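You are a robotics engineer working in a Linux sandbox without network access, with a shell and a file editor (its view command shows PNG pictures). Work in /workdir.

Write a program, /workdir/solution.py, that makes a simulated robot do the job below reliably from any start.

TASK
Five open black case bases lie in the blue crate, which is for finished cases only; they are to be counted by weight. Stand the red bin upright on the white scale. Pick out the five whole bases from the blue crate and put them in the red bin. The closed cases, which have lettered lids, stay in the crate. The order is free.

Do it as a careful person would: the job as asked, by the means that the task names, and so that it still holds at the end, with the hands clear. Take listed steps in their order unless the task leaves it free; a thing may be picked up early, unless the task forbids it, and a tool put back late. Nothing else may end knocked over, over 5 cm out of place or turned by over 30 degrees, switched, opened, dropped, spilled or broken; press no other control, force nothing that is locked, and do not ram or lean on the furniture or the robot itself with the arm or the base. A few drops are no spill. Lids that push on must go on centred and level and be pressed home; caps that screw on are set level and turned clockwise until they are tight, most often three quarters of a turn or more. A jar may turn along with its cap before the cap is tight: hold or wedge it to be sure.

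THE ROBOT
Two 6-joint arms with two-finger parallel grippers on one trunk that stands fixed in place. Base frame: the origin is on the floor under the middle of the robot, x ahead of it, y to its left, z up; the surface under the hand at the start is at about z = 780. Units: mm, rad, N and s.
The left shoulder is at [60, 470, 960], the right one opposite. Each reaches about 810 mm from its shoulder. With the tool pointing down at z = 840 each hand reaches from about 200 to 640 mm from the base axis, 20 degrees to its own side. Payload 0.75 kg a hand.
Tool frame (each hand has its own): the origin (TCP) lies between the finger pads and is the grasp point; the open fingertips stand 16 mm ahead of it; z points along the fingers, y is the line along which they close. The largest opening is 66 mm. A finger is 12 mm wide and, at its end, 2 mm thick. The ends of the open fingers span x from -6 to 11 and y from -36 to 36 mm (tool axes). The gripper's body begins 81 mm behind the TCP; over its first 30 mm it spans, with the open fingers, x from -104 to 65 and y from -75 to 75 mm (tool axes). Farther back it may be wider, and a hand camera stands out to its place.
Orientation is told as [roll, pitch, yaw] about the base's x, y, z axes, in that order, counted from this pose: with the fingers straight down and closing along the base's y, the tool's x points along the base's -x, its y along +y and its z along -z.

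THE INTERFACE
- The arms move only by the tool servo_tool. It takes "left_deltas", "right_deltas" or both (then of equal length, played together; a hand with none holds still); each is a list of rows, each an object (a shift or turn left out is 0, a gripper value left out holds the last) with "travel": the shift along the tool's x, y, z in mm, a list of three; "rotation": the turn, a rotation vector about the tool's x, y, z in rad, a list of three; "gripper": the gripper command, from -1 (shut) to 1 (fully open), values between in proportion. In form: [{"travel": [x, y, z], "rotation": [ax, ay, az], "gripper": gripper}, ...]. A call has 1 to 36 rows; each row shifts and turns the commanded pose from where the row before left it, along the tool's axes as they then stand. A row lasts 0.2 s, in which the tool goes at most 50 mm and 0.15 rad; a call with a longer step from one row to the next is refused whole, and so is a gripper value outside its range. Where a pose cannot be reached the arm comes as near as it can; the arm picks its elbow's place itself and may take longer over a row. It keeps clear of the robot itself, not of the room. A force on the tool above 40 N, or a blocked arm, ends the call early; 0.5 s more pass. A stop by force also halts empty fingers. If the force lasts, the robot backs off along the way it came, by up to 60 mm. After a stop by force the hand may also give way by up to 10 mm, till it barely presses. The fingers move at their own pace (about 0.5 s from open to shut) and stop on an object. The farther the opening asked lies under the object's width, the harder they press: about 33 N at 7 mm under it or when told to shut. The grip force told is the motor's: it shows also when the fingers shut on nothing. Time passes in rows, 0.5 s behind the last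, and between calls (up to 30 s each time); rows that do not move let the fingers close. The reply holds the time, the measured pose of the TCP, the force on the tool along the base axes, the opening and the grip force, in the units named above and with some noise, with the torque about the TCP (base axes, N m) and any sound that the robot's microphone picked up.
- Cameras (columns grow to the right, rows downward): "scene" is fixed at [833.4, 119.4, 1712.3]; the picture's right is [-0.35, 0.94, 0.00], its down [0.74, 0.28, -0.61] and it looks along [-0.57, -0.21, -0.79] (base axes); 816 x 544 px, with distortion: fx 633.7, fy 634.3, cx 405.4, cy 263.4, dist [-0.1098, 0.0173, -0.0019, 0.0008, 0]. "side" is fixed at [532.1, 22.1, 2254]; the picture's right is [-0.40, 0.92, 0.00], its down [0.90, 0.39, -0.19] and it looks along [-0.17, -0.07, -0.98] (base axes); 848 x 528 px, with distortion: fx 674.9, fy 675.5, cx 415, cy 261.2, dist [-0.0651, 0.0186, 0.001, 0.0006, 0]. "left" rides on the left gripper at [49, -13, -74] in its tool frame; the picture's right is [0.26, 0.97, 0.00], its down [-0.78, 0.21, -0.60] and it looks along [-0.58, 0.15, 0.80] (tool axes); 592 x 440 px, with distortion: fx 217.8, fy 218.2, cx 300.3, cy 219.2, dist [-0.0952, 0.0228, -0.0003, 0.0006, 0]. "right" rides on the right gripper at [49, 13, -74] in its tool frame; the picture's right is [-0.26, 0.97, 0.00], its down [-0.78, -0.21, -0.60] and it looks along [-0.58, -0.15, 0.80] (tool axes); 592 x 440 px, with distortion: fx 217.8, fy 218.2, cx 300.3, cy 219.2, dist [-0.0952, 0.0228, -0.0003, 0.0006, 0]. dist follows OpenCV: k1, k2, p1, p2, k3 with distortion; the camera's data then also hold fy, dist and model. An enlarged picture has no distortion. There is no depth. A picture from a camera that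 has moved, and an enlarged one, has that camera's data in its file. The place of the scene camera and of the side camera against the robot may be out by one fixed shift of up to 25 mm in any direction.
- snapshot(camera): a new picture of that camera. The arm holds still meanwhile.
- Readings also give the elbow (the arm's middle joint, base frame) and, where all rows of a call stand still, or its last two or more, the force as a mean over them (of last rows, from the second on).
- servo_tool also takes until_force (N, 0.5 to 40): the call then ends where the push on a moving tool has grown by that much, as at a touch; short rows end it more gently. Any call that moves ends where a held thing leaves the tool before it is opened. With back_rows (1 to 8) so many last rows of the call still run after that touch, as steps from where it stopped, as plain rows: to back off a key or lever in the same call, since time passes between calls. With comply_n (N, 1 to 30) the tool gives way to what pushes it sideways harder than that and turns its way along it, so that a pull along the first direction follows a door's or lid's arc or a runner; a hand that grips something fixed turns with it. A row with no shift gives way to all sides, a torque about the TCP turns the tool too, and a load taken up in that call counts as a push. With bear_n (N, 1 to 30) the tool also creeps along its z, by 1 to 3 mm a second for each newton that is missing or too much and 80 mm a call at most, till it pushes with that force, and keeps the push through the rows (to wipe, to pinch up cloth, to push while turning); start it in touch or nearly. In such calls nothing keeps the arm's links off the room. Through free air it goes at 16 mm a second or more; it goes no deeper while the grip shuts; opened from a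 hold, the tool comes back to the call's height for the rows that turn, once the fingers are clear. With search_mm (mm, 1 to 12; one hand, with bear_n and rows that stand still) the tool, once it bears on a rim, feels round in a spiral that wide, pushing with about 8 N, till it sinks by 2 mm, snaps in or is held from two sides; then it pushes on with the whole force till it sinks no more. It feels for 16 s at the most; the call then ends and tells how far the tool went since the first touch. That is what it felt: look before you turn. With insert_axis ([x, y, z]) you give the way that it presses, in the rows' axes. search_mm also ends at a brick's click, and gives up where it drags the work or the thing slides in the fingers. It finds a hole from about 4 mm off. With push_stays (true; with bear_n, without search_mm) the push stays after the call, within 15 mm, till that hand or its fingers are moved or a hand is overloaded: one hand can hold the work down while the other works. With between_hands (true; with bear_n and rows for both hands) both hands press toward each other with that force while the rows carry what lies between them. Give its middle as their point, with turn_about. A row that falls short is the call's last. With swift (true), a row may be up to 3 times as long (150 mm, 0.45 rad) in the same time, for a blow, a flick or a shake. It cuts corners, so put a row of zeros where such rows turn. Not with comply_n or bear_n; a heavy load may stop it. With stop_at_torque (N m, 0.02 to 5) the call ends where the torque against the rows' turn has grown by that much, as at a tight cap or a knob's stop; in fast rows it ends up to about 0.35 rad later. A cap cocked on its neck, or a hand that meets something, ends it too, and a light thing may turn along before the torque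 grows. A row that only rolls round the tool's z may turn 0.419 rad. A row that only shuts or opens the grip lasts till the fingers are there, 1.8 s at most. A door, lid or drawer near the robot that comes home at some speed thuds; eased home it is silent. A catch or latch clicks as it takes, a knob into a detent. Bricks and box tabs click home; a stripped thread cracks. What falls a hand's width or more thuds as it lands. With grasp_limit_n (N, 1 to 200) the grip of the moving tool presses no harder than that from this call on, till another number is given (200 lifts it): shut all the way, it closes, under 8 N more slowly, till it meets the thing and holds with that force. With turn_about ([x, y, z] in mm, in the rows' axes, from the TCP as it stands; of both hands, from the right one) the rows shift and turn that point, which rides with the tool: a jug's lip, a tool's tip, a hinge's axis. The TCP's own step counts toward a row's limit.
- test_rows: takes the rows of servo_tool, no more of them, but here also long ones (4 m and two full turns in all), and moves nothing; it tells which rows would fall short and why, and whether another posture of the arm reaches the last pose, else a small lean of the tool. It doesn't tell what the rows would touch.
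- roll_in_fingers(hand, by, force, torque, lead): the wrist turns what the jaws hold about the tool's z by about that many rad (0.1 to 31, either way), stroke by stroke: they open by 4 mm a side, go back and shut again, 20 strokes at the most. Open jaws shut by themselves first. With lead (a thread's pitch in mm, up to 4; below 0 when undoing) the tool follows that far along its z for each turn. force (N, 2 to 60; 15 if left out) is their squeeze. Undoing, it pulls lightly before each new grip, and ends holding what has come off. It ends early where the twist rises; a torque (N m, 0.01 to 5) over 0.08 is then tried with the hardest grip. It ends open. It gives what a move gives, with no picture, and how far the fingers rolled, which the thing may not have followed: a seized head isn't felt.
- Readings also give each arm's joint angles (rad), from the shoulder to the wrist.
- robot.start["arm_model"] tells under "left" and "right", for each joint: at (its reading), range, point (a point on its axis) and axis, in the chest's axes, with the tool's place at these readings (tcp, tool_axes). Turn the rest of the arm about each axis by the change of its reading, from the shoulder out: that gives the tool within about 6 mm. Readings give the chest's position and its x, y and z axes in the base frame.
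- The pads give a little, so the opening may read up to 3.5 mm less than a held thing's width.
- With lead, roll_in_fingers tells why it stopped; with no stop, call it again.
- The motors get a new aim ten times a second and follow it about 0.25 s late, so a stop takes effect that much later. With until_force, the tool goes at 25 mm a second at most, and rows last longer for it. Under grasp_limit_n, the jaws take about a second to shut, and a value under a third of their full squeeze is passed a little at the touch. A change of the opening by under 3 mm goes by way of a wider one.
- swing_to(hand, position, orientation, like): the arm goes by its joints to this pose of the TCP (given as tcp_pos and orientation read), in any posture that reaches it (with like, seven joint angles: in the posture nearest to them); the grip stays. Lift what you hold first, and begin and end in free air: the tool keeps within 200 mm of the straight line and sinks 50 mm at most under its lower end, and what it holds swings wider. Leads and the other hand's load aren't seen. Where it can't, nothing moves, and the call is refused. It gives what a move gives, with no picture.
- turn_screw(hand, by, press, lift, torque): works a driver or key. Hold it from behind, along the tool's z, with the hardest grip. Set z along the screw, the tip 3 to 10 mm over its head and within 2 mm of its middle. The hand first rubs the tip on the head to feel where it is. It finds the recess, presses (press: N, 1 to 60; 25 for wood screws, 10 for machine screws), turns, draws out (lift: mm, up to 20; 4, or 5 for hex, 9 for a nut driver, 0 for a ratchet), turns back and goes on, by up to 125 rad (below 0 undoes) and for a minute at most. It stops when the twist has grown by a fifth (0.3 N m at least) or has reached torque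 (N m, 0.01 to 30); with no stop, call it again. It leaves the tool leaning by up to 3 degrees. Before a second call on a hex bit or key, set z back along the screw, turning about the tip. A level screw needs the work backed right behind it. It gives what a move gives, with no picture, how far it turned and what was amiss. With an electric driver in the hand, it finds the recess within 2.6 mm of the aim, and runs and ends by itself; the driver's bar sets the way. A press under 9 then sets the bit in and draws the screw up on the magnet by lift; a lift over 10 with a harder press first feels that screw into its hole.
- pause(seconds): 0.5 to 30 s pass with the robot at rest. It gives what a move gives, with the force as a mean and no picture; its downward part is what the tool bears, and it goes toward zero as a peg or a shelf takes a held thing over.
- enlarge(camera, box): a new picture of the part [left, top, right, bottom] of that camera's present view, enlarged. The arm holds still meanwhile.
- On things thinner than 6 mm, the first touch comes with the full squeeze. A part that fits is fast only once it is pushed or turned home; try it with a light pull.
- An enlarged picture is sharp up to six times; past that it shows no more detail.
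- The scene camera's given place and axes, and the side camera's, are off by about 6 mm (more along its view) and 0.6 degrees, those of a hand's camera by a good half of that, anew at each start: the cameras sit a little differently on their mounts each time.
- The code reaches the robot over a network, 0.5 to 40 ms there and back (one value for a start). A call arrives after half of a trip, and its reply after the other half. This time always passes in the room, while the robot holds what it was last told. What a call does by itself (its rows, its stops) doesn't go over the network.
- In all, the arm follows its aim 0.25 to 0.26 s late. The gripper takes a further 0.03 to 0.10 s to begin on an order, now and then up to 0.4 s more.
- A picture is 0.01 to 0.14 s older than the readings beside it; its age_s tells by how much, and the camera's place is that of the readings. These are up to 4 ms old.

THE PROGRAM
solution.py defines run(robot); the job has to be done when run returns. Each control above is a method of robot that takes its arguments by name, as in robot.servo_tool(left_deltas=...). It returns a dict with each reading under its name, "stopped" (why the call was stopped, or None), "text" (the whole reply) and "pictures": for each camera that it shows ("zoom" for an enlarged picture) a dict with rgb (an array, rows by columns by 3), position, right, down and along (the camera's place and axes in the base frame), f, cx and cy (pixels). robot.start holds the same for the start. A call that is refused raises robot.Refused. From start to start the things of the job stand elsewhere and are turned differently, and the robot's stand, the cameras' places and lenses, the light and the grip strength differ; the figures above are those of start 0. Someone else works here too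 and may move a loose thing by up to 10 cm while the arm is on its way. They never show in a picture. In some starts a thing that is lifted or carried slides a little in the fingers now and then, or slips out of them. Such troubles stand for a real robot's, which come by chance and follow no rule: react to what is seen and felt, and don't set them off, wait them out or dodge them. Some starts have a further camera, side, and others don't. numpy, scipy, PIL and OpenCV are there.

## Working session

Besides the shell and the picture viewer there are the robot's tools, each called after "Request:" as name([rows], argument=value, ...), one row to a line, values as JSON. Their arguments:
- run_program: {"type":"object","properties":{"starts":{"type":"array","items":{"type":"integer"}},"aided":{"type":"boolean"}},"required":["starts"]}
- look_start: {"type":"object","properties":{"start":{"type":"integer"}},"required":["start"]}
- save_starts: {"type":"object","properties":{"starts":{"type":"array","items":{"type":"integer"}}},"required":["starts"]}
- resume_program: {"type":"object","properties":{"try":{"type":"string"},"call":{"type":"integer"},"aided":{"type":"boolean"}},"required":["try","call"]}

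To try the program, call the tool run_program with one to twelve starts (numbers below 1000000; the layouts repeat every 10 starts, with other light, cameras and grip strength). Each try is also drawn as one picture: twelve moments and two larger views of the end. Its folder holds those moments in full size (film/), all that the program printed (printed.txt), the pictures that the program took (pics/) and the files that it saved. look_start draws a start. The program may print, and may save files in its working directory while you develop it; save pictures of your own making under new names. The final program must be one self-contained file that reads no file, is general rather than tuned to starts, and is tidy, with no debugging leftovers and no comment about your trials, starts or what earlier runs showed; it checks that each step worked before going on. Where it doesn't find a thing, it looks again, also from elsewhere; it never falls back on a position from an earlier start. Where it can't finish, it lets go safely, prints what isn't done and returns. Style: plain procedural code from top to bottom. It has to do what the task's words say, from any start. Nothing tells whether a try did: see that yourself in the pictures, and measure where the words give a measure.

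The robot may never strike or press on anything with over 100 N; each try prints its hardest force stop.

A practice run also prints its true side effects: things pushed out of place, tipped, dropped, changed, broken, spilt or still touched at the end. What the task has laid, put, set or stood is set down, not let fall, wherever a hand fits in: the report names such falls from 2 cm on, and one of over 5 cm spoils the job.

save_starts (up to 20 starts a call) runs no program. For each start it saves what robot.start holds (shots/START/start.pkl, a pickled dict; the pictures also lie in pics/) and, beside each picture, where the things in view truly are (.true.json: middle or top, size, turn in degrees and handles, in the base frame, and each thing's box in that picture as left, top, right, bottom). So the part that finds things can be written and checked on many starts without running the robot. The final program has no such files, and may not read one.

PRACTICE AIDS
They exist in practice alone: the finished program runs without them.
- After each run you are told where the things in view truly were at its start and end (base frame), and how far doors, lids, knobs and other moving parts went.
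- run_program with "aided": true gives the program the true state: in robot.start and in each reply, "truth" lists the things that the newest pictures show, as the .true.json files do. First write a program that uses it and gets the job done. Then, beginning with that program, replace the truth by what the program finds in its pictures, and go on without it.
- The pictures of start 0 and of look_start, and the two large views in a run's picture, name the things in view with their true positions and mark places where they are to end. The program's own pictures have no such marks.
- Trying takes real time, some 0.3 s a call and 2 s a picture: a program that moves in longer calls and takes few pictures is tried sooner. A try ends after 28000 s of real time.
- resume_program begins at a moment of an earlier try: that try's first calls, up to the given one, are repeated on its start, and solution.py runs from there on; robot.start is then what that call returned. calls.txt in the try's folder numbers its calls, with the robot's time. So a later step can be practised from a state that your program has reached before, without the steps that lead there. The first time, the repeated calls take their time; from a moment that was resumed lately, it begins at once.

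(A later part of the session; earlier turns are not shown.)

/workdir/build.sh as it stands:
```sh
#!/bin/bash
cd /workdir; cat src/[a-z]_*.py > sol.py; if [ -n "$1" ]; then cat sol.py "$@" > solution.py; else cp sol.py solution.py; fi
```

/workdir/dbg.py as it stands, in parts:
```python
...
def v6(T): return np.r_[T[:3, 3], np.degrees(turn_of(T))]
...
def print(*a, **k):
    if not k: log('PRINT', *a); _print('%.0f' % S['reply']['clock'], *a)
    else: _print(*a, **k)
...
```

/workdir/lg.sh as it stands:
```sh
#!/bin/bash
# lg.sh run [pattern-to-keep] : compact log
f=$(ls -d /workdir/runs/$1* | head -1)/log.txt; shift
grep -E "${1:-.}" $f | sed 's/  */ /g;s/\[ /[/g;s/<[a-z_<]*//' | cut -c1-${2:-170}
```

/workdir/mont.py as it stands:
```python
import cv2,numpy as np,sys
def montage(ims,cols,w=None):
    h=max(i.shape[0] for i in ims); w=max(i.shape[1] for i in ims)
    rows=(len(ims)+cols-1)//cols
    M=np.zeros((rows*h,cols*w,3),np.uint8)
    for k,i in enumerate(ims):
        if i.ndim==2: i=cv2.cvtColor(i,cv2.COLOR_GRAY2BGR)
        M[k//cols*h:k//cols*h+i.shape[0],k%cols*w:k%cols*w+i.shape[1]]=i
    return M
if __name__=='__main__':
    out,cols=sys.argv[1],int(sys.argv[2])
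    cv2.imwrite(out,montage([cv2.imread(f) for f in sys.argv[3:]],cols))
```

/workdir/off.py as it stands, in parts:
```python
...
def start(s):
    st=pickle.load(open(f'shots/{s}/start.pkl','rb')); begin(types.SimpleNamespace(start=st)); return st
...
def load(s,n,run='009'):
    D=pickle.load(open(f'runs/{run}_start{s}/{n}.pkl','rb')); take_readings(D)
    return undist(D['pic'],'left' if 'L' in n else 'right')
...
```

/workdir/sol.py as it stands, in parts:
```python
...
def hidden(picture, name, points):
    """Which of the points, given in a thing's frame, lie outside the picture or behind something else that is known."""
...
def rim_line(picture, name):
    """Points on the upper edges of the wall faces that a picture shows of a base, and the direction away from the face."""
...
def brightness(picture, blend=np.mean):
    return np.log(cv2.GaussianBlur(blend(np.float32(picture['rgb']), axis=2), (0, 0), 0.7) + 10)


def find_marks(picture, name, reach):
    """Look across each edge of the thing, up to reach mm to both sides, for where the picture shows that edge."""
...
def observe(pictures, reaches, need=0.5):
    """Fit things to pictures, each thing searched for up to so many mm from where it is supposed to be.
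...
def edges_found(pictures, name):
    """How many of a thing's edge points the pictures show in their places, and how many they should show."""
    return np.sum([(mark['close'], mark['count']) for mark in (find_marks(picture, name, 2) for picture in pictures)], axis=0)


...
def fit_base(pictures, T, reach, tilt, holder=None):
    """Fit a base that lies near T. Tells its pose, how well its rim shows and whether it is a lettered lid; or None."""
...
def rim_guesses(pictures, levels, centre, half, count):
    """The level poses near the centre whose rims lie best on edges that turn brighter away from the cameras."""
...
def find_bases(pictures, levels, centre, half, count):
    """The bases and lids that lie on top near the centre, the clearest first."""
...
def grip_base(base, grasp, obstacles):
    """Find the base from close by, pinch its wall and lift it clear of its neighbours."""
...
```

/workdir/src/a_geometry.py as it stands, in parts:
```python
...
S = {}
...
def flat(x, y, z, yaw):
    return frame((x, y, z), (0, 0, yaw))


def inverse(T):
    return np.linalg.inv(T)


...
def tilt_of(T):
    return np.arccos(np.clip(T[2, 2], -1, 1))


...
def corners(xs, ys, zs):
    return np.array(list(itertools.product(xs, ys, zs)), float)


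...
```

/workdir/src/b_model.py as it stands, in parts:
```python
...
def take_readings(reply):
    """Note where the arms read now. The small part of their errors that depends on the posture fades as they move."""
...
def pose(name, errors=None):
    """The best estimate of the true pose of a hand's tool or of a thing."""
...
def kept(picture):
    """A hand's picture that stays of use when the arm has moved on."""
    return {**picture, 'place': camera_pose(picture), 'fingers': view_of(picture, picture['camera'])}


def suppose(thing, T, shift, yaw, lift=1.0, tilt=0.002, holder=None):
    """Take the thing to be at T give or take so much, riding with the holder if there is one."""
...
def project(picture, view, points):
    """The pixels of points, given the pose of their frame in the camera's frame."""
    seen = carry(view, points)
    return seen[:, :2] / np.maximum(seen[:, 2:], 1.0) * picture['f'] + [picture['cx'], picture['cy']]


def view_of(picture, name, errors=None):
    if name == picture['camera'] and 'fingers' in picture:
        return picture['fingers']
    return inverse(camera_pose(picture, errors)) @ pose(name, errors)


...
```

```bash
cd /workdir && ./lg.sh 014_start4 '^ (39[0-9]|40[0-9]|41[0-9]) ' 200; cat off.py; cat t8.py
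```

```text
 391 mv l bring_base [279. -101. 1013.] d170 err [-1.8 0.9 0.9 0.2 -0.4 -0.3] F [-11. 30. -10.] q3 0.75
 392 pic 59 left check_hold | base 48/52 d[-0.1 0.2 -0.7 -0.2 0.8 0.3] at[316.5 -85.2 991.7 -89.3 14.1] TE[1.2 0.9 -1.2] t15
 392 pic 59 left bring_base | bin 49/50 d[0.8 -1.3 0.5 -0. -0.1 -0.1] at[352.7 -85.9 798.1 -89.2 0. ] TE[-0.1 1.5 -1.5] t0
 392 over 126 cost 0.2 base [-2.1 -35.4 191.2 -0. 13.5]
 394 mv l settle [279. -100. 1013.] d1 err [-1.4 -1.6 0.7 0.2 -0.6 -0.3] F [-10. 26. -8.] q3 0.73
 394 over 110 cost 0.2 base [-0.9 -35.3 173.8 -0. 12.4]
 396 mv l settle [278. -102. 993.] d20 err [1.3 -0.2 -0.8 0.1 0.4 0.2] F [-9. 28. -9.] q3 0.73
 396 over 70 cost 0.2 base [-0.7 -35.1 128.6 -0. 8.3]
 399 mv l settle [279. -103. 949.] d44 err [-2.1 -1.5 -4.1 0.4 -0. 0.1] F [-13. 33. -6.] q3 0.73
 399 over 35 cost 0.2 base [-0.2 -35.2 90. -0. 5.4]
 401 mv l settle [280. -105. 911.] d34 err [0.6 -1.6 -3.3 -0.1 -0. -0.3] F [-4. 9. 2.] q3 0.73
 402 pic 60 left check_hold | base 51/52 d[-0.3 0.2 -0.1 -0.2 0.2 0.4] at[318.5 -87.6 884.3 -89. 5.1] TE[0.1 0.5 -2.3] t6
 402 over 14 cost 0.3 base [-0.2 -35.2 66.7 -0. 3.7]
 404 mv l settle [280. -105. 888.] d19 err [0.9 -0.5 -3.2 -0.2 0.2 -0.3] F [-2. 2. 4.] q3 0.73
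 404 over 0 cost 0.7 base [-0.3 -35.1 51.1 -0. 2.4]
 406 mv l settle [280. -105. 873.] d12 err [0.9 -1. -0.3 -0.1 -0. -0. ] F [-11. 29. 1.] q3 0.70
 408 open left 20.0 19.9 0.0
 409 PRINT STOP stopped in row 4 (left hand): the force on the tool passed its limit at 40 N (the readings are from after the stop); the commanded pose is now the measured one
 409 mv l bring_base [280. -105. 911.] d36 err [2.2 -1.4 -29.3 1.6 1.2 -0.2] F [-13. 32. -3.] q3 0.71
 409 PRINT Looking again, since the left arm stopped: stopped in row 4 (left hand): the force on the tool passed its limit at 40 N (the readings are from after the stop); the commanded pose is now the
 411 open left 20.0 19.9 0.2
 413 mv l rise [282. -106. 995.] d113 err [0.5 1.2 -16.4 1.3 0.9 0.2] F [-1. 2. -10.] q3 0.77
 414 mv l rise [283. -105. 995.] d16 err [0.7 0.5 -0. 0.1 -0. 0.3] F [-1. 2. -10.] q3 0.74
# offline helpers: replay run-009 pictures
import pickle,json,types,numpy as np,cv2
import sol
from sol import *
from mont import montage
np.set_printoptions(precision=2,suppress=True,linewidth=170)
def start(s):
    st=pickle.load(open(f'shots/{s}/start.pkl','rb')); begin(types.SimpleNamespace(start=st)); return st
def undist(c,cam):
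    c=dict(c,camera=cam)
    if 'dist' in c:
        K=np.array([[c['f'],0,c['cx']],[0,c['fy'],c['cy']],[0,0,1]]); K2=K.copy(); K2[1,1]=c['f']
        c['rgb']=cv2.undistort(c['rgb'],K,np.array(c['dist']),None,K2)
    return c
def load(s,n,run='009'):
    D=pickle.load(open(f'runs/{run}_start{s}/{n}.pkl','rb')); take_readings(D)
    return undist(D['pic'],'left' if 'L' in n else 'right')
def truth(s):
    th={}
    for c in ['scene','side','left','right']:
        for o in json.load(open(f'shots/{s}/pics/000_{c}.true.json'))['things']: th[o['name'],tuple(o.get('centre',o.get('top')))]=o
    out={'bases':[]}
    for o in th.values():
        if o['name']=='finished case crate': out['crate']=flat(*o['centre'][:2],780,np.radians(o['yaw']+90))
        if o['name']=='scale': out['scale']=flat(*o['centre'][:2],780,np.radians(o['yaw']))
        if o['name']=='parts bin':
            d=np.array(o['handles'][0])-o['centre']; out['bin']=flat(*o['centre'][:2],780,np.arctan2(d[1],d[0])+np.pi/2)
        if o['name']=='case base': out['bases'].append(flat(*o['centre'][:2],o['centre'][2]-11,np.radians(o['yaw'])))
    return out
def v6(T): return np.r_[T[:3,3],np.degrees(turn_of(T))]
def draw(pic,names,g=0.7):
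    im=(255*(pic['rgb'][...,::-1]/255.)**g).astype(np.uint8).copy()
    m=covered(pic,[]); im[m]=im[m]*0.8+np.array([40,0,0])
    for n in names:
        P=(rim_line if n=='base' else outline)(pic,n)[0]; h=hidden(pic,n,P)
        for u,hh in zip(project(pic,view_of(pic,n),P),h):
            if abs(u).max()<5000: cv2.circle(im,(int(round(u[0])),int(round(u[1]))),0 if n in('left','right') else 1,(0,128,255) if hh else (0,255,0),-1)
    return im
# multi-view survey offline
import sys,time,glob
from off import *
def state(f):
    p,st,tr=pickle.load(open(f,'rb')); S.update(st); p.setdefault('opening',st['reply'].get(p['camera']+'_grip_width')); return p,tr
def views(run):
    s=int(run.split('start')[1]); start(s%20); log=open(glob.glob(f'runs/{run}/log.txt')[0] if glob.glob(f'runs/{run}/log.txt') else f'runs/{run}/printed.txt').read()
    import re
    ns=[int(n) for n in re.findall(r'pic (\d+) left sight<survey_crate',log)][:4]
    V=[]
    for n in ns:
        w=state(f'runs/{run}/p{n:03d}.pkl')[0]; z=state(f'runs/{run}/p{n+1:03d}.pkl')[0]; V.append((S['reply'],w,z))
    out=[]
    for reply,w,z in V:
        take_readings(reply); observe([w],{'crate':6,'bin':6}); out.append(kept(z))
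    return out,truth(s%20)
def views9(s):
    st=start(s); tr=truth(s)
    for th in ('crate','scale','bin'): suppose(th,tr[th],.3,0.001)
    out=[]
    for n in ('FLz0','FLz1','SL0','SL1','SL2','SL3','SL0','SL1','SL2','SL3'):
        p=load(s,n); p['opening']=S['reply']['left_grip_width']
        observe([p],{'left':8} if 'z' in n else {'crate':35})
    for k in range(4):
        p=load(s,f'SL{k}'); p['opening']=S['reply']['left_grip_width']; observe([p],{'crate':15})
        for z in (0,1,2,3):
            q=load(s,f'SL{k}z{z}'); q['opening']=p['opening']; out.append(kept(q))
    return out,tr
if __name__=='__main__':
  for run in sys.argv[1:]:
    P,tr=views(run)
    t=time.time(); mid=pose('crate')[:3,3]
    gs=rim_guesses(P,792+np.array([0,24,42]),mid[:2],np.array([110,160]),20); t1=time.time()-t
    print(run,'truth',[v6(inverse(tr['crate'])@T)[[0,1,2,5]] for T in tr['bases']])
    for T in [pose('crate')@inverse(tr['crate'])@T for T in tr['bases']]+gs[:12]:
        f=fit_base(P,T,5,0.06)
        print(v6(inverse(pose('crate'))@T)[[0,1,2,5]], f and (v6(inverse(pose('crate'))@f['pose']),f['close'],f['count'],round(f['score'],2),np.round(f['pattern'],3)*1000))
    print(t1,time.time()-t)
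```

```bash
cd /workdir && cat > ff.py <<'E'
import sys,pickle,glob,numpy as np
for r in sys.argv[1:]:
  for d in sorted(glob.glob(f'runs/{r}*')):
    try: C=pickle.load(open(d+'/calls.pkl','rb'))
    except Exception as e: continue
    rows=[]
    for n,k,r_ in C:
        if 'left_contact_force' not in r_: continue
        for h in ('left','right'):
            rows.append((np.linalg.norm(r_[h+'_contact_force']),h[0],r_['clock'],r_[h+'_contact_force'],r_[h+'_joint angles'][3]))
    rows.sort(key=lambda x:-x[0])
    print(d,[(round(a),h,round(t),np.round(f).astype(int).tolist(),round(q,2)) for a,h,t,f,q in rows[:5]])
E
python3 ff.py 01; ./lg.sh 014_start4 '^ (50[0-9]|51[0-9]|52[0-9]) ' 200; grep -n "" runs/014_start4/calls.txt | sed -n '1,3p'
```

```text
runs/011_start0 [(33, 'l', 294, [9, -31, 10], 0.74), (32, 'l', 295, [9, -29, 9], 0.74), (31, 'l', 261, [-8, 29, -8], 0.72), (31, 'l', 200, [-8, 28, -11], 0.74), (31, 'l', 282, [9, -29, -2], 0.85)]
runs/012_start0 [(34, 'l', 270, [11, -32, 8], 0.75), (34, 'l', 262, [10, -32, -3], 0.81), (33, 'l', 352, [9, -31, 7], 0.74), (33, 'l', 409, [-10, 29, -10], 0.72), (32, 'l', 490, [-10, 30, -6], 0.73)]
runs/013_start1 [(34, 'l', 483, [13, -31, 6], 0.78), (33, 'l', 268, [14, -30, -2], 0.79), (32, 'l', 482, [13, -29, 6], 0.74), (32, 'l', 488, [-13, 28, -6], 0.73), (31, 'l', 192, [-11, 27, -12], 0.72)]
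runs/013_start3 [(34, 'l', 270, [16, -30, 1], 0.76), (34, 'l', 269, [17, -29, -2], 0.69), (31, 'l', 251, [-14, 26, -10], 0.73), (30, 'l', 248, [-14, 25, -9], 0.77), (30, 'l', 267, [13, -26, -5], 0.67)]
runs/014_start3 [(36, 'l', 271, [18, -31, -1], 0.7), (35, 'l', 610, [20, -28, 4], 0.73), (34, 'l', 452, [13, -30, 8], 0.75), (34, 'l', 448, [16, -30, 2], 0.75), (34, 'l', 528, [18, -29, 2], 0.78)]
runs/014_start4 [(38, 'l', 650, [13, -35, 8], 0.77), (37, 'l', 333, [14, -34, 3], 0.73), (36, 'l', 645, [-12, 32, -12], 0.7), (36, 'l', 399, [-13, 33, -6], 0.73), (36, 'l', 652, [-13, 32, -8], 0.75)]
 500 pic 75 left sight | crate 73/75 d[-0.2 0.1 -0.1 0. 0. -0. ]
 502 pics [76] find_bases grip_base 1
 502 found lid [64.8 26.5 10.9 1.1 1.2] 0.42 p15 TE[134. -81.7 -3.1] t1
 507 open left 20.0 19.9 0.0
 509 mv l grip_base [454. 259. 995.] d53 err [1.7 0.2 -1.4 -0. 0.4 -0. ] F [-22. 10. -8.] q3 1.08
 511 mv l grip_base [454. 259. 895.] d98 err [0.6 0.9 -1.4 -0.1 0.2 -0. ] F [5. -1. 6.] q3 1.32
 513 mv l settle [454. 259. 847.] d47 err [1.1 -1. -0.6 0.2 0.3 -0.3] F [5. -2. 7.] q3 1.37
 514 pic 77 left grip_base | base 56/93 d[0.7 2.2 5.7 0. 0.9 -0.8] at[478.9 222.8 794.9 -179.7 0.9] TE[133. -82.5 0.8] t1
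 516 mv l settle [453. 259. 840.] d5 err [-0.5 0.5 -2.9 -0.1 0.4 -0.4] F [17. -7. -1.] q3 1.40
 517 mv l settle [453. 259. 819.] d18 err [1.1 -1.1 13.8 -0.6 -0.6 -0.3] F [6. -1. 27.] q3 1.41
 518 PRINT STOP stopped in row 3 (left hand): the force on the tool passed its limit at 46 N (the readings are from after the stop); the commanded pose is now the measured one
 518 mv l settle [453. 259. 819.] d14 err [2.5 -2.4 14. -0.9 -1.2 -0.2] F [-2. 0. 1.] q3 1.41
 518 PRINT Looking again, since the left arm stopped: stopped in row 3 (left hand): the force on the tool passed its limit at 46 N (the readings are from after the stop); the commanded pose is now the
 520 open left 20.0 19.4 0.1
 522 mv l rise [456. 257. 995.] d162 err [-0. 0.8 -5. 0.6 0.7 -0.2] F [-2. 2. -8.] q3 1.11
1:1 2.1 s servo_tool
2:2 4.5 s servo_tool
3:3 6.3 s servo_tool
```

```bash
cd /workdir && cat > ff2.py <<'E'
import sys,pickle,glob,types,numpy as np
from off import *
def taus(r,h):
    take_readings(r); a=S['arms'][h]; F=np.array(r[h+'_contact_force']); M=np.array(r[h+'_torque'])
    return np.cross(a['axes'],a['tool'][:3,3]-a['points'])@F/1000+a['axes']@M
for d in sorted(glob.glob('runs/01[1-9]*'))+sorted(glob.glob('runs/009*')):
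    s=int(d.split('start')[1]); start(s%20)
    if '009' in d: R=[pickle.load(open(f,'rb')) for f in glob.glob(d+'/*.pkl')]
    else: R=[c[2] for c in pickle.load(open(d+'/calls.pkl','rb'))]
    R=[r for r in R if isinstance(r,dict) and 'left_torque' in r]
    if not R: continue
    T=np.array([taus(r,'left') for r in R]); print(d,len(R),np.percentile(abs(T),90,axis=0),abs(T).max(0))
E
python3 ff2.py
```

```text
runs/011_start0 120 [0.57 3.76 6.72 0.24 5.28 0.06] [0.98 5.24 7.64 0.48 6.26 0.1 ]
runs/012_start0 458 [0.68 3.79 6.74 0.33 5.22 0.06] [1.18 7.63 8.61 0.65 6.4  0.17]
runs/013_start1 276 [0.68 3.85 6.67 0.28 5.04 0.07] [1.32 5.66 8.06 0.52 6.41 0.12]
runs/013_start3 300 [0.93 3.27 6.19 0.26 5.04 0.07] [1.92 4.7  7.52 0.42 6.36 0.11]
runs/014_start3 250 [1.07 3.81 6.79 0.29 5.6  0.06] [2.3  5.27 7.6  0.53 6.67 0.1 ]
runs/014_start4 310 [0.87 4.37 7.51 0.29 6.08 0.07] [ 1.46 12.42  8.73  0.5   7.18  0.15]
runs/009_start0 35 [0.7  2.43 5.98 0.31 4.42 0.08] [0.7  3.27 7.18 0.31 5.2  0.08]
runs/009_start13 35 [0.58 2.62 5.47 0.19 3.95 0.11] [0.58 2.62 5.47 0.19 3.95 0.11]
runs/009_start19 35 [0.5  2.82 4.18 0.18 2.86 0.05] [0.5  2.82 4.18 0.18 3.3  0.1 ]
runs/009_start2 35 [0.67 3.37 5.13 0.22 3.28 0.1 ] [0.67 3.37 6.42 0.22 4.43 0.1 ]
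runs/009_start4 35 [0.38 3.23 6.36 0.29 5.32 0.11] [0.38 4.42 7.54 0.29 6.41 0.11]
runs/009_start7 35 [0.74 3.53 5.9  0.44 4.09 0.06] [0.74 3.85 6.85 0.44 6.28 0.08]
```

```bash
cd /workdir && cat > ff2.py <<'E'
import sys,pickle,glob,types,numpy as np
from off import *
def taus(r,h):
    take_readings(r); a=S['arms'][h]; F=np.array(r[h+'_contact_force']); M=np.array(r[h+'_torque'])
    w=a['points'][4]; rad=w-a['points'][1]; rad/=np.linalg.norm(rad)
    return np.r_[(np.cross(a['axes'],w-a['points'])@F/1000)[:3], np.linalg.norm(F), F@rad, a['angles'][2], F@rad*np.sin(a['angles'][2])]
for d in sorted(glob.glob('runs/01[1-9]*'))+sorted(glob.glob('runs/009*')):
    s=int(d.split('start')[1]); start(s%20)
    if '009' in d: R=[pickle.load(open(f,'rb')) for f in glob.glob(d+'/*.pkl')]
    else: R=[c[2] for c in pickle.load(open(d+'/calls.pkl','rb'))]
    R=[r for r in R if isinstance(r,dict) and 'left_torque' in r]
    if not R: continue
    T=np.array([taus(r,'left') for r in R]); print(d,len(R),np.percentile(abs(T),90,axis=0),abs(T).max(0))
a=S['arms']['left']; print(a['points'], a['axes'], a['angles'])
E
python3 ff2.py
```

```text
runs/011_start0 120 [ 0.51  3.46  2.16 28.59 28.45  1.79 20.41] [ 0.73  4.52  2.79 33.28 32.75  2.2  22.67]
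runs/012_start0 458 [ 0.54  3.18  2.39 28.99 28.84  1.87 20.11] [ 0.84  4.85  3.99 34.31 33.6   2.31 24.01]
runs/013_start1 276 [ 0.52  3.83  2.52 28.1  27.6   1.91 19.65] [ 1.    5.09  3.38 34.17 33.45  2.19 23.41]
runs/013_start3 300 [ 0.51  2.86  2.01 26.92 26.67  1.9  18.99] [ 0.97  4.47  2.86 34.29 33.68  1.9  23.13]
runs/014_start3 250 [ 0.54  3.78  2.2  30.09 29.74  1.92 19.54] [ 0.91  4.72  3.29 35.95 35.48  1.92 23.48]
runs/014_start4 310 [ 0.54  4.26  2.58 31.74 31.41  1.89 22.11] [ 0.92 12.94  7.95 38.2  37.58  2.18 26.1 ]
runs/009_start0 35 [ 0.51  3.3   1.87 25.24 24.89  1.63 19.8 ] [ 0.51  3.3   1.98 29.4  29.2   1.63 22.38]
runs/009_start13 35 [ 0.45  3.51  1.55 27.24 27.14  1.64 18.2 ] [ 0.45  3.51  1.91 27.24 27.14  1.64 18.2 ]
runs/009_start19 35 [ 0.29  3.6   2.07 18.41 17.33  1.64 16.92] [ 0.32  3.6   2.07 18.41 17.33  1.64 16.92]
runs/009_start2 35 [ 0.55  3.87  2.48 20.13 19.93  1.64 18.36] [ 0.55  3.87  2.48 25.15 24.9   1.64 20.96]
runs/009_start4 35 [ 0.24  4.38  1.94 29.8  29.42  1.65 20.5 ] [ 0.24  4.38  1.94 35.61 35.46  1.65 20.5 ]
runs/009_start7 35 [ 0.57  3.79  2.3  23.34 22.57  1.64 21.55] [ 0.57  3.79  2.3  35.07 34.83  1.64 21.55]
[[  60.    470.    912.1 ]
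 [  60.    470.    960.1 ]
 [  46.71  477.62 1265.53]
 [ 217.55  379.44 1299.91]
 [ 302.9   330.26 1317.11]
 [ 301.51  330.04 1212.41]] [[ 0.    0.   -1.  ]
 [ 0.5   0.87  0.  ]
 [ 0.5   0.87 -0.  ]
 [-0.85  0.49 -0.17]
 [ 0.5   0.87 -0.01]
 [ 0.01  0.    1.  ]] [ 0.52 -0.25  1.64  0.01  1.75  0.52]
```

```bash
cd /workdir && cat fig.py; python3 fig.py 014_start4 68 70 72 74 76 77
```

```text
# fig.py run n1 n2 ... -> v/a.png
import sys,glob,cv2,numpy as np
from mont import montage
d=glob.glob(f'runs/{sys.argv[1]}*')[0]
ims=[cv2.imread(f'{d}/o{int(n):03d}.jpg') for n in sys.argv[2:]]
ims=[cv2.resize(i,None,fx=592/i.shape[1],fy=592/i.shape[1]) for i in ims if i is not None]
cv2.imwrite('v/a.png',montage(ims,2 if len(ims)<5 else 3))
```

View /workdir/v/a.png

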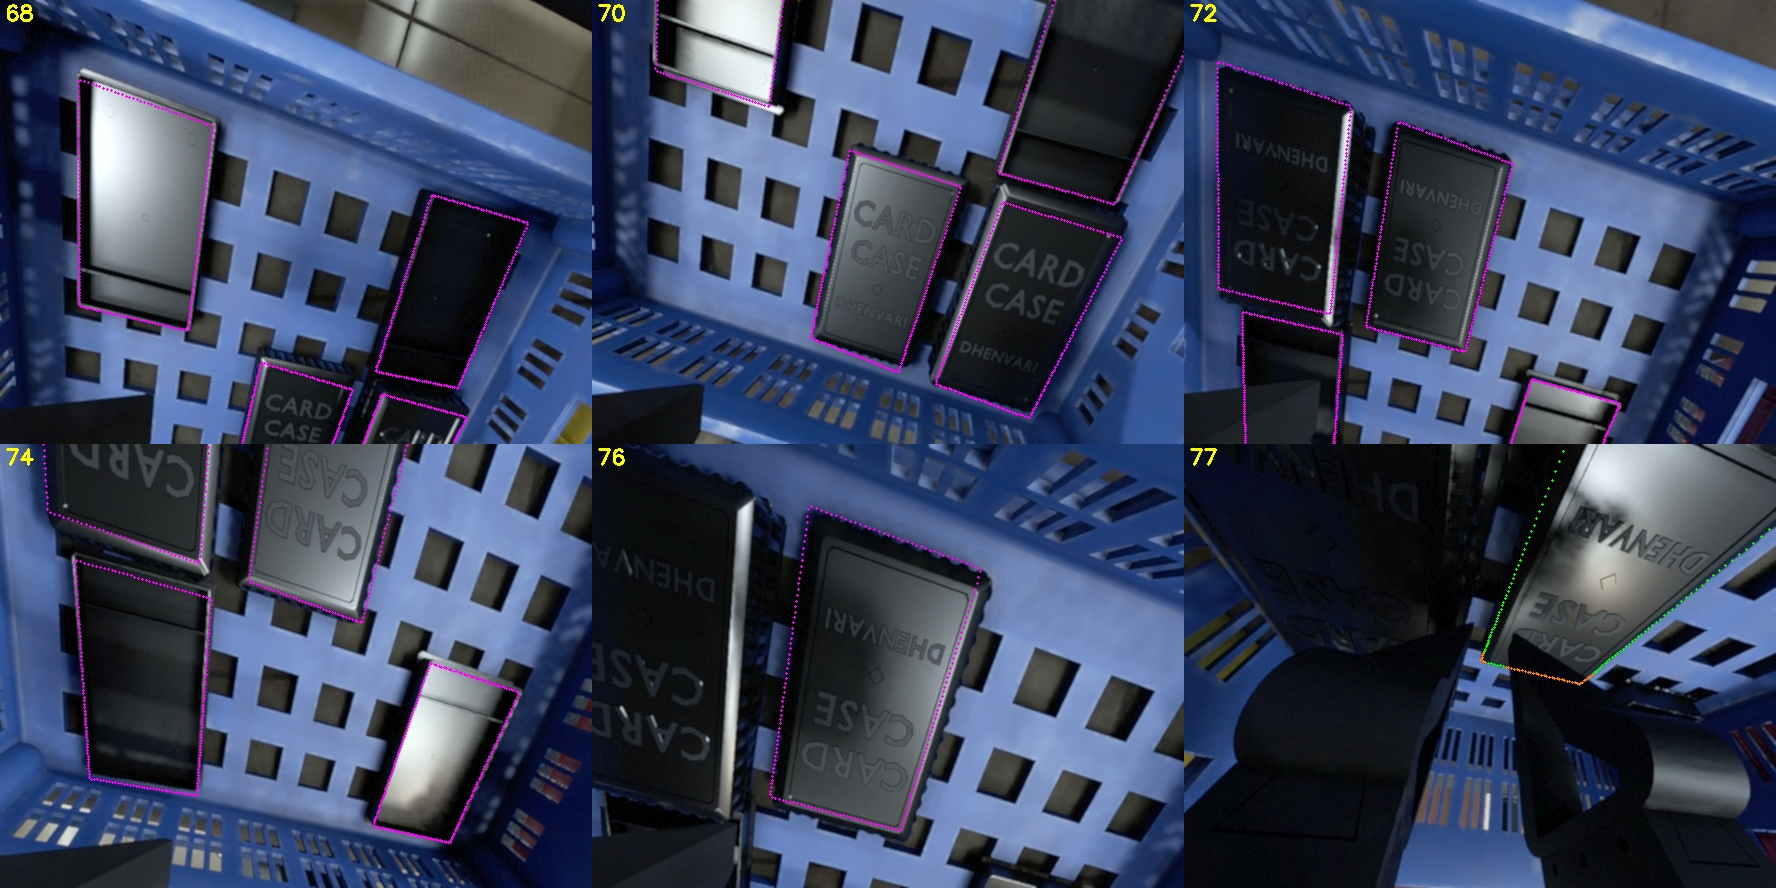

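```bash
cd /workdir && cat > ds.py <<'E'
# dataset of survey fits and close looks -> ds/RUN.pkl
import sys,re,os,glob,time
from off import *
os.makedirs('ds',exist_ok=True)
def state(f):
    p,st,tr=pickle.load(open(f,'rb')); S.update(st); p.setdefault('opening',st['reply'].get(p['camera']+'_grip_width')); return p,tr
def surveys(d):
    log=open(d+'/log.txt').read()
    for m in re.finditer(r'pics \[(\d+), (\d+), (\d+), (\d+)\] find_bases survey',log):
        ns=[int(x) for x in m.groups()]; V=[]
        for n in ns:
            w=state(f'{d}/p{n-1:03d}.pkl')[0]; z,tr=state(f'{d}/p{n:03d}.pkl'); V.append((S['reply'],w,z))
        out=[]
        for reply,w,z in V:
            take_readings(reply); observe([w],{'crate':6}); out.append(kept(z))
        yield ns,out
if __name__=='__main__':
  for r in sys.argv[1:]:
    for d in sorted(glob.glob(f'runs/{r}*')):
        if not os.path.exists(d+'/log.txt'): continue
        start(0); items=[]
        for ns,P in surveys(d):
            mid=pose('crate')[:2,3]
            F=find_bases(P,792+np.array([0,23,42]),mid,(110,160),20)
            items.append((ns,P,F,{k:v for k,v in S.items() if k not in('robot',)}))
            print(d,ns,[(v6(inverse(pose('crate'))@f['pose'])[:3].round().tolist(),round(np.degrees(tilt_of(f['pose']))),round(f['score'],2),round(f['pattern']*1000)) for f in F],flush=True)
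        for m in re.finditer(r'pics \[(\d+)\] find_bases grip_base.*\n.*found \w+ \[(.*?)\]',open(d+'/log.txt').read()):
            n=int(m.group(1)); z,tr=state(f'{d}/p{n:03d}.pkl'); v=[float(x) for x in m.group(2).split()]
            f=fit_base([z],pose('crate')@flat(*v[:3],np.radians(v[3])),5,0.06)
            if f: items.append(([n],[z],[f],{k:v for k,v in S.items() if k not in('robot',)}))
        pickle.dump(items,open('ds/'+os.path.basename(d)+'.pkl','wb'))
E
./build.sh dbg.py; time python3 ds.py 012 013 014
```

```text
< truncated: earlier output is in /tmp/bash_jobs.1000/917495d94873/stdout >
 -109.0, 9.0], 1, np.float64(1.82), 1), ([58.0, 123.0, 31.0], 11, np.float64(1.45), 28)]
runs/012_start0 [94, 96, 98, 100] [([-65.0, -110.0, 8.0], 1, np.float64(1.84), 1), ([58.0, 123.0, 31.0], 11, np.float64(1.36), 28)]
runs/012_start0 [110, 112, 114, 116] [([-63.0, -108.0, 12.0], 2, np.float64(1.51), 1), ([58.0, 123.0, 32.0], 11, np.float64(1.42), 28)]
runs/012_start0 [126, 128, 130, 132] [([-65.0, -109.0, 9.0], 1, np.float64(1.6), 1), ([58.0, 123.0, 31.0], 10, np.float64(0.98), 27)]
runs/012_start0 [142, 144, 146, 148] [([-65.0, -109.0, 10.0], 1, np.float64(1.24), 1), ([58.0, 122.0, 32.0], 10, np.float64(1.11), 26)]
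runs/012_start0 [158, 160, 162, 164] [([-65.0, -110.0, 8.0], 1, np.float64(1.84), 1), ([58.0, 123.0, 32.0], 10, np.float64(1.45), 27), ([60.0, 26.0, 8.0], 1, np.float64(0.56), 10)]
runs/012_start0 [174, 176, 178, 180] [([-65.0, -109.0, 9.0], 1, np.float64(1.65), 1), ([58.0, 123.0, 32.0], 11, np.float64(1.34), 25)]
runs/012_start0 [190, 192, 194, 196] [([-64.0, -108.0, 11.0], 1, np.float64(1.55), 1), ([58.0, 123.0, 31.0], 11, np.float64(1.4), 25)]
runs/012_start0 [206, 208, 210, 212] [([-65.0, -110.0, 8.0], 1, np.float64(1.8), 1), ([58.0, 123.0, 32.0], 11, np.float64(1.36), 27)]
runs/013_start1 [30, 32, 34, 36] [([62.0, -109.0, 12.0], 1, np.float64(1.55), 1), ([-62.0, -110.0, 10.0], 2, np.float64(1.36), 1), ([66.0, 11.0, 32.0], 1, np.float64(1.21), 1), ([-68.0, 9.0, 10.0], 1, np.float64(1.03), 3), ([57.0, 123.0, 28.0], 12, np.float64(0.89), 28), ([-65.0, 108.0, 14.0], 3, np.float64(0.84), 6)]
runs/013_start1 [78, 80, 82, 84] [([69.0, 124.0, 31.0], 11, np.float64(0.7), 28)]
runs/013_start3 [30, 32, 34, 36] [([66.0, -111.0, 8.0], 1, np.float64(2.32), 1), ([-65.0, -110.0, 8.0], 1, np.float64(1.89), 1), ([67.0, 11.0, 33.0], 1, np.float64(1.8), 1), ([-70.0, 9.0, 10.0], 2, np.float64(1.35), 3), ([59.0, 121.0, 33.0], 10, np.float64(0.62), 30), ([-58.0, 108.0, 18.0], 4, np.float64(0.44), 5)]
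runs/013_start3 [54, 56, 58, 60] [([66.0, -109.0, 11.0], 2, np.float64(2.12), 1), ([-70.0, 9.0, 10.0], 2, np.float64(1.89), 3), ([-64.0, -109.0, 11.0], 1, np.float64(1.57), 1), ([59.0, 122.0, 34.0], 10, np.float64(0.71), 30), ([52.0, 23.0, 25.0], 11, np.float64(0.55), 15)]
runs/013_start3 [70, 72, 74, 76] [([66.0, -110.0, 9.0], 1, np.float64(2.35), 1), ([-65.0, -110.0, 10.0], 1, np.float64(2.03), 1), ([-70.0, 9.0, 10.0], 2, np.float64(1.93), 3), ([59.0, 122.0, 33.0], 10, np.float64(0.98), 31), ([52.0, 23.0, 25.0], 11, np.float64(0.93), 15)]
runs/013_start3 [86, 88, 90, 92] [([66.0, -109.0, 10.0], 2, np.float64(2.64), 1), ([-70.0, 9.0, 10.0], 2, np.float64(1.98), 4), ([-63.0, -109.0, 12.0], 1, np.float64(1.79), 1), ([52.0, 23.0, 25.0], 11, np.float64(0.84), 16), ([59.0, 122.0, 34.0], 10, np.float64(0.84), 30), ([-90.0, 107.0, 15.0], 1, np.float64(0.5), 6)]
runs/013_start3 [102, 104, 106, 108] [([66.0, -110.0, 9.0], 1, np.float64(2.11), 1), ([-70.0, 9.0, 10.0], 1, np.float64(2.08), 3), ([-63.0, -109.0, 13.0], 2, np.float64(2.05), 1), ([59.0, 122.0, 34.0], 10, np.float64(0.68), 30), ([52.0, 23.0, 25.0], 11, np.float64(0.58), 16)]
runs/013_start3 [118, 120, 122, 124] [([66.0, -110.0, 10.0], 2, np.float64(2.49), 1), ([-70.0, 9.0, 10.0], 2, np.float64(2.1), 3), ([-64.0, -109.0, 11.0], 1, np.float64(1.74), 1), ([59.0, 122.0, 33.0], 10, np.float64(0.91), 29), ([52.0, 23.0, 25.0], 11, np.float64(0.75), 15)]
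runs/013_start3 [134, 136, 138, 140] [([65.0, -109.0, 11.0], 1, np.float64(2.5), 1), ([-70.0, 9.0, 9.0], 2, np.float64(2.14), 4), ([-65.0, -110.0, 9.0], 1, np.float64(1.85), 1), ([-67.0, 107.0, 17.0], 2, np.float64(1.04), 6), ([59.0, 122.0, 34.0], 10, np.float64(0.84), 29), ([52.0, 23.0, 24.0], 11, np.float64(0.81), 16)]
runs/013_start3 [150, 152, 154, 156] [([65.0, -110.0, 9.0], 1, np.float64(2.47), 1), ([-70.0, 9.0, 10.0], 1, np.float64(1.91), 3), ([-64.0, -109.0, 11.0], 1, np.float64(1.58), 1), ([-67.0, 107.0, 17.0], 2, np.float64(0.89), 6), ([59.0, 122.0, 34.0], 10, np.float64(0.8), 30), ([52.0, 23.0, 25.0], 11, np.float64(0.79), 16)]
Still running in the background as job /tmp/bash_jobs.1000/917495d94873 (pid 3475).
```

```bash
cd /workdir && sleep 120; sed 's/np.float64//g' /tmp/bash_jobs.1000/917495d94873/stdout | cut -c1-330 | sed -n '1,4p;22,40p' | sed 's/\.0//g'; ls ds
```

```text
runs/012_start0 [30, 32, 34, 36] [([-62, -108, 12], 2, (1.8), 1), ([57, 122, 30], 11, (1.52), 25), ([-68, 9, 11], 1, (1.27), 2), ([64, -110, 8], 1, (1.24), 1), ([-67, 108, 14], 3, (15), 6), ([66, 11, 32], 1, (0.86), 1)]
runs/012_start0 [78, 80, 82, 84] [([-65, -109, 9], 1, (1.82), 1), ([58, 123, 31], 11, (1.45), 28)]
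runs/012_start0 [94, 96, 98, 100] [([-65, -110, 8], 1, (1.84), 1), ([58, 123, 31], 11, (1.36), 28)]
runs/012_start0 [110, 112, 114, 116] [([-63, -108, 12], 2, (1.51), 1), ([58, 123, 32], 11, (1.42), 28)]
runs/014_start4 [32, 34, 36, 38] [([62, -107, 13], 2, (1.45), 1), ([-62, -109, 9], 2, (1.21), 1), ([67, 12, 30], 1, (1.16), 1), ([-68, 10, 8], 0, (1.12), 2), ([61, 123, 28], 11, (0.87), 20), ([-59, 109, 13], 2, (0.4), 4)]
runs/014_start4 [68, 70, 72, 74] [([-63, -110, 6], 1, (1.53), 1), ([61, 124, 30], 11, (0.85), 20), ([60, 22, 18], 9, (0.64), 9), ([-56, 110, 12], 2, (0.32), 4)]
runs/014_start4 [85, 87, 89, 91] [([-62, -109, 9], 2, (0.92), 1), ([-65, 108, 16], 2, (0.78), 4), ([56, 127, 41], 5, (0.48), 24), ([63, 19, 17], 8, (0.31), 9)]
runs/014_start4 [109, 111, 113, 115] []
012_start0.pkl
013_start1.pkl
013_start3.pkl
014_start3.pkl
014_start4.pkl
```

```bash
cd /workdir && cat > lt.py <<'E'
import sys,glob
from off import *
def label(f):
    x,y,z=(inverse(pose('crate'))@f['pose'])[:3,3]
    if x>30 and y>80: return 'stack'
    if x>30 and y>-30 and (z<27.5 or y>17): return 'lid'
    return 'base'
def measure(p,z,hx,hy,sig,pc):
    grid=corners(np.arange(-hx,hx+.1,0.75),np.arange(-hy,hy+.1,0.75),(z,))
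    if hidden(p,'base',grid).mean()>0.05: return None
    px=project(p,view_of(p,'base'),grid)
    if 'B' not in p: p['B']=brightness(p)
    patch=map_coordinates(p['B'],px.T[::-1],order=1,mode='nearest').reshape(len(np.arange(-hx,hx+.1,0.75)),-1)
    return 1000*np.percentile(abs(cv2.Sobel(cv2.GaussianBlur(patch,(0,0),sig),-1,1,1))[4:-4,4:-4],pc)
start(0)
for fn in sorted(sum([glob.glob(f'ds/{a}*') for a in sys.argv[1:]],[])):
    seen={}
    for ns,P,F,st in pickle.load(open(fn,'rb')):
        S.update(st)
        for f in F:
            l=label(f); k=(l,len(P),tuple((inverse(pose('crate'))@f['pose'])[:2,3]//60))
            seen[k]=seen.get(k,0)+1
            if seen[k]>1: continue
            suppose('base',f['pose'],1,.01)
            o=[]
            for a in [(2,30,21,1.5,65),(20,42,21,1.5,65),(20,42,21,1.0,80),(12,42,21,1.0,65)]:
                o.append(str([round(m) for m in (measure(p,*a) for p in P) if m is not None]))
            print(fn[3:-4],ns[0],l,(inverse(pose('crate'))@f['pose'])[:2,3].round(),*o)
E
python3 lt.py 01 | sort -k3,3 -s | sed 's/, /,/g;s/_start/s/;s/  */ /g'
```

```text
012s0 30 base [ -62. -108.] [1,1] [1,4] [3,11] [2,4]
012s0 30 base [-68. 9.] [6,2] [6,3] [15,7] [11,4]
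012s0 30 base [ 64. -110.] [1,1,1] [1,1,2] [3,2,5] [1,1,2]
012s0 30 base [-67. 108.] [6,6,6] [6,6] [15,15] [11,10]
012s0 30 base [66. 11.] [1,3] [1,3] [3,7] [2,5]
012s0 40 base [ 66. -109.] [2] [2] [5] [3]
012s0 48 base [67. 10.] [1] [1] [3] [2]
012s0 56 base [-69. 10.] [4] [4] [12] [7]
012s0 64 base [-67. 111.] [5] [5] [14] [9]
012s0 72 base [ -67. -107.] [22] [26] [63] [33]
013s1 30 base [ 62. -109.] [1,1,1] [1,1,2] [4,3,6] [2,2,3]
013s1 30 base [ -62. -110.] [1,2] [1,6] [4,15] [2,6]
013s1 30 base [66. 11.] [1,3] [1,3] [4,6] [2,4]
013s1 30 base [-68. 9.] [6,3] [7,4] [17,10] [12,6]
013s1 30 base [-65. 108.] [6,6,7] [6,8] [16,19] [11,12]
013s1 40 base [ 67. -109.] [4] [4] [8] [5]
013s1 48 base [68. 11.] [1] [1] [4] [2]
013s1 56 base [-70. 10.] [6] [6] [16] [11]
013s1 64 base [-69. 108.] [6] [7] [17] [12]
013s1 72 base [ -64. -109.] [10] [12] [29] [16]
013s3 30 base [ 66. -111.] [1,1,1] [2,1,2] [5,3,7] [2,2,3]
013s3 30 base [ -65. -110.] [1,2] [2,6] [4,15] [2,6]
013s3 30 base [67. 11.] [1,2] [2,2] [5,5] [3,3]
013s3 30 base [-70. 9.] [6,3] [6,5] [16,12] [11,7]
013s3 30 base [-58. 108.] [6,5,7] [6,7] [16,18] [12,12]
013s3 86 base [-90. 107.] [6,12] [6,12] [16,28] [12,17]
013s3 40 base [66. 12.] [4] [5] [13] [7]
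014s3 40 base [ 66. -111.] [1,1,1] [2,1,2] [5,3,7] [2,2,3]
014s3 40 base [67. 11.] [1,2] [2,2] [4,5] [3,3]
014s3 40 base [-70. 9.] [6,3] [6,4] [16,10] [11,6]
014s3 40 base [ -56. -109.] [2,2] [2,5] [5,13] [3,5]
014s3 40 base [-58. 108.] [6,5,6] [6,7] [16,18] [11,11]
014s3 48 base [67. 12.] [3] [3] [6] [4]
014s3 56 base [-71. 9.] [3] [3] [8] [5]
014s3 64 base [ 67. -108.] [1] [1] [3] [2]
014s3 72 base [ -64. -109.] [8] [9] [20] [13]
014s3 80 base [-68. 109.] [8] [9] [23] [15]
014s4 32 base [ 62. -107.] [1,1,1] [1,1,2] [3,2,5] [1,1,2]
014s4 32 base [ -62. -109.] [1,1] [1,4] [3,9] [2,4]
014s4 32 base [67. 12.] [1,2] [1,2] [3,5] [2,3]
014s4 32 base [-68. 10.] [5,2] [5,2] [14,5] [10,3]
014s4 32 base [-59. 109.] [6,4,4] [6,5] [15,11] [11,8]
014s4 85 base [-65. 108.] [6,5,4] [6,5] [15,12] [11,8]
014s4 40 base [ 66. -110.] [4] [4] [8] [5]
014s4 48 base [67. 11.] [3] [3] [7] [4]
014s4 56 base [-71. 10.] [2] [2] [6] [4]
014s4 93 base [-70. 109.] [2] [2] [7] [4]
014s4 101 base [ -65. -109.] [7] [6] [14] [9]
012s0 158 lid [60. 26.] [10,21] [12,27] [42,85] [22,39]
013s3 54 lid [52. 23.] [15,23] [14,18] [54,78] [27,32]
014s4 68 lid [60. 22.] [9,17] [10,18] [30,59] [17,30]
014s4 76 lid [65. 26.] [15] [15] [51] [23]
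012s0 30 stack [ 57. 122.] [31,25] [39,33] [116,101] [58,51]
013s1 30 stack [ 57. 123.] [31,28] [39,37] [119,108] [59,58]
013s1 78 stack [ 69. 124.] [31,28] [40,37] [121,110] [61,55]
013s3 30 stack [ 59. 121.] [32,30] [40,40] [129,131] [62,63]
014s3 40 stack [ 59. 121.] [32,31] [42,41] [135,133] [63,65]
014s4 32 stack [ 61. 123.] [26,20] [32,29] [97,85] [49,42]
014s4 85 stack [ 56. 127.] [31,24] [33,28] [97,83] [53,46]
```

```bash
cd /workdir && cat > te.py <<'E'
import sys,time
from off import *
start(0)
items=[i for i in pickle.load(open(f'ds/{sys.argv[1]}.pkl','rb')) if len(i[0])==4]
for k in sys.argv[2:]:
    ns,P,F,st=items[int(k)]; S.update(st); C=pose('crate'); t=time.time()
    gs=rim_guesses(P,792+np.array([0,23,42]),C[:2,3],np.array((110,160)),40); print(ns,time.time()-t)
    print([(i,*v6(inverse(C)@T)[[0,1,2,5]].round().astype(int).tolist()) for i,T in enumerate(gs) if abs((inverse(C)@T)[:2,3]-(-68,108)).max()<25])
    T=C@flat(-68,108,12,np.radians(2.7)); suppose('base',T,1,.01); print([edges_found([p],'base').tolist() for p in P])
    f=fit_base(P,T,5,0.06); print(f and (v6(inverse(C)@f['pose']),f['score']))
    ims=[]
    for p in P:
        suppose('base',T,1,.01); im=(255*(p['rgb'][...,::-1]/255.)**.5).astype(np.uint8).copy(); m=find_marks(p,'base',2)
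        for u in project(p,view_of(p,'base'),rim_line(p,'base')[0]): cv2.circle(im,tuple(int(round(x)) for x in np.clip(u,-999,999)),0,(0,0,255),-1)
        for u in m['pixels']: cv2.circle(im,tuple(int(round(x)) for x in u),1,(0,255,0),-1)
        ims.append(im)
    cv2.imwrite('v/a.png',montage(ims,2))
E
python3 te.py 013_start3 2 1
```

```text
[70, 72, 74, 76] 12.356600046157837
[(4, -61, 108, 11, 3), (19, -91, 106, 11, 3), (22, -61, 102, 34, 3)]
[[72, 155], [71, 74], [82, 102], [92, 96]]
(array([-67.28, 107.17,  17.48,   0.99,  -1.63,   2.82]), np.float64(0.9375))
[54, 56, 58, 60] 10.58232569694519
[(5, -61, 108, 12, 3), (18, -91, 106, 12, 3), (19, -63, 103, 35, 0)]
[[76, 155], [72, 74], [78, 103], [93, 96]]
(array([-67.09, 107.14,  17.69,   1.  ,  -1.66,   2.74]), np.float64(0.7708333333333334))
```

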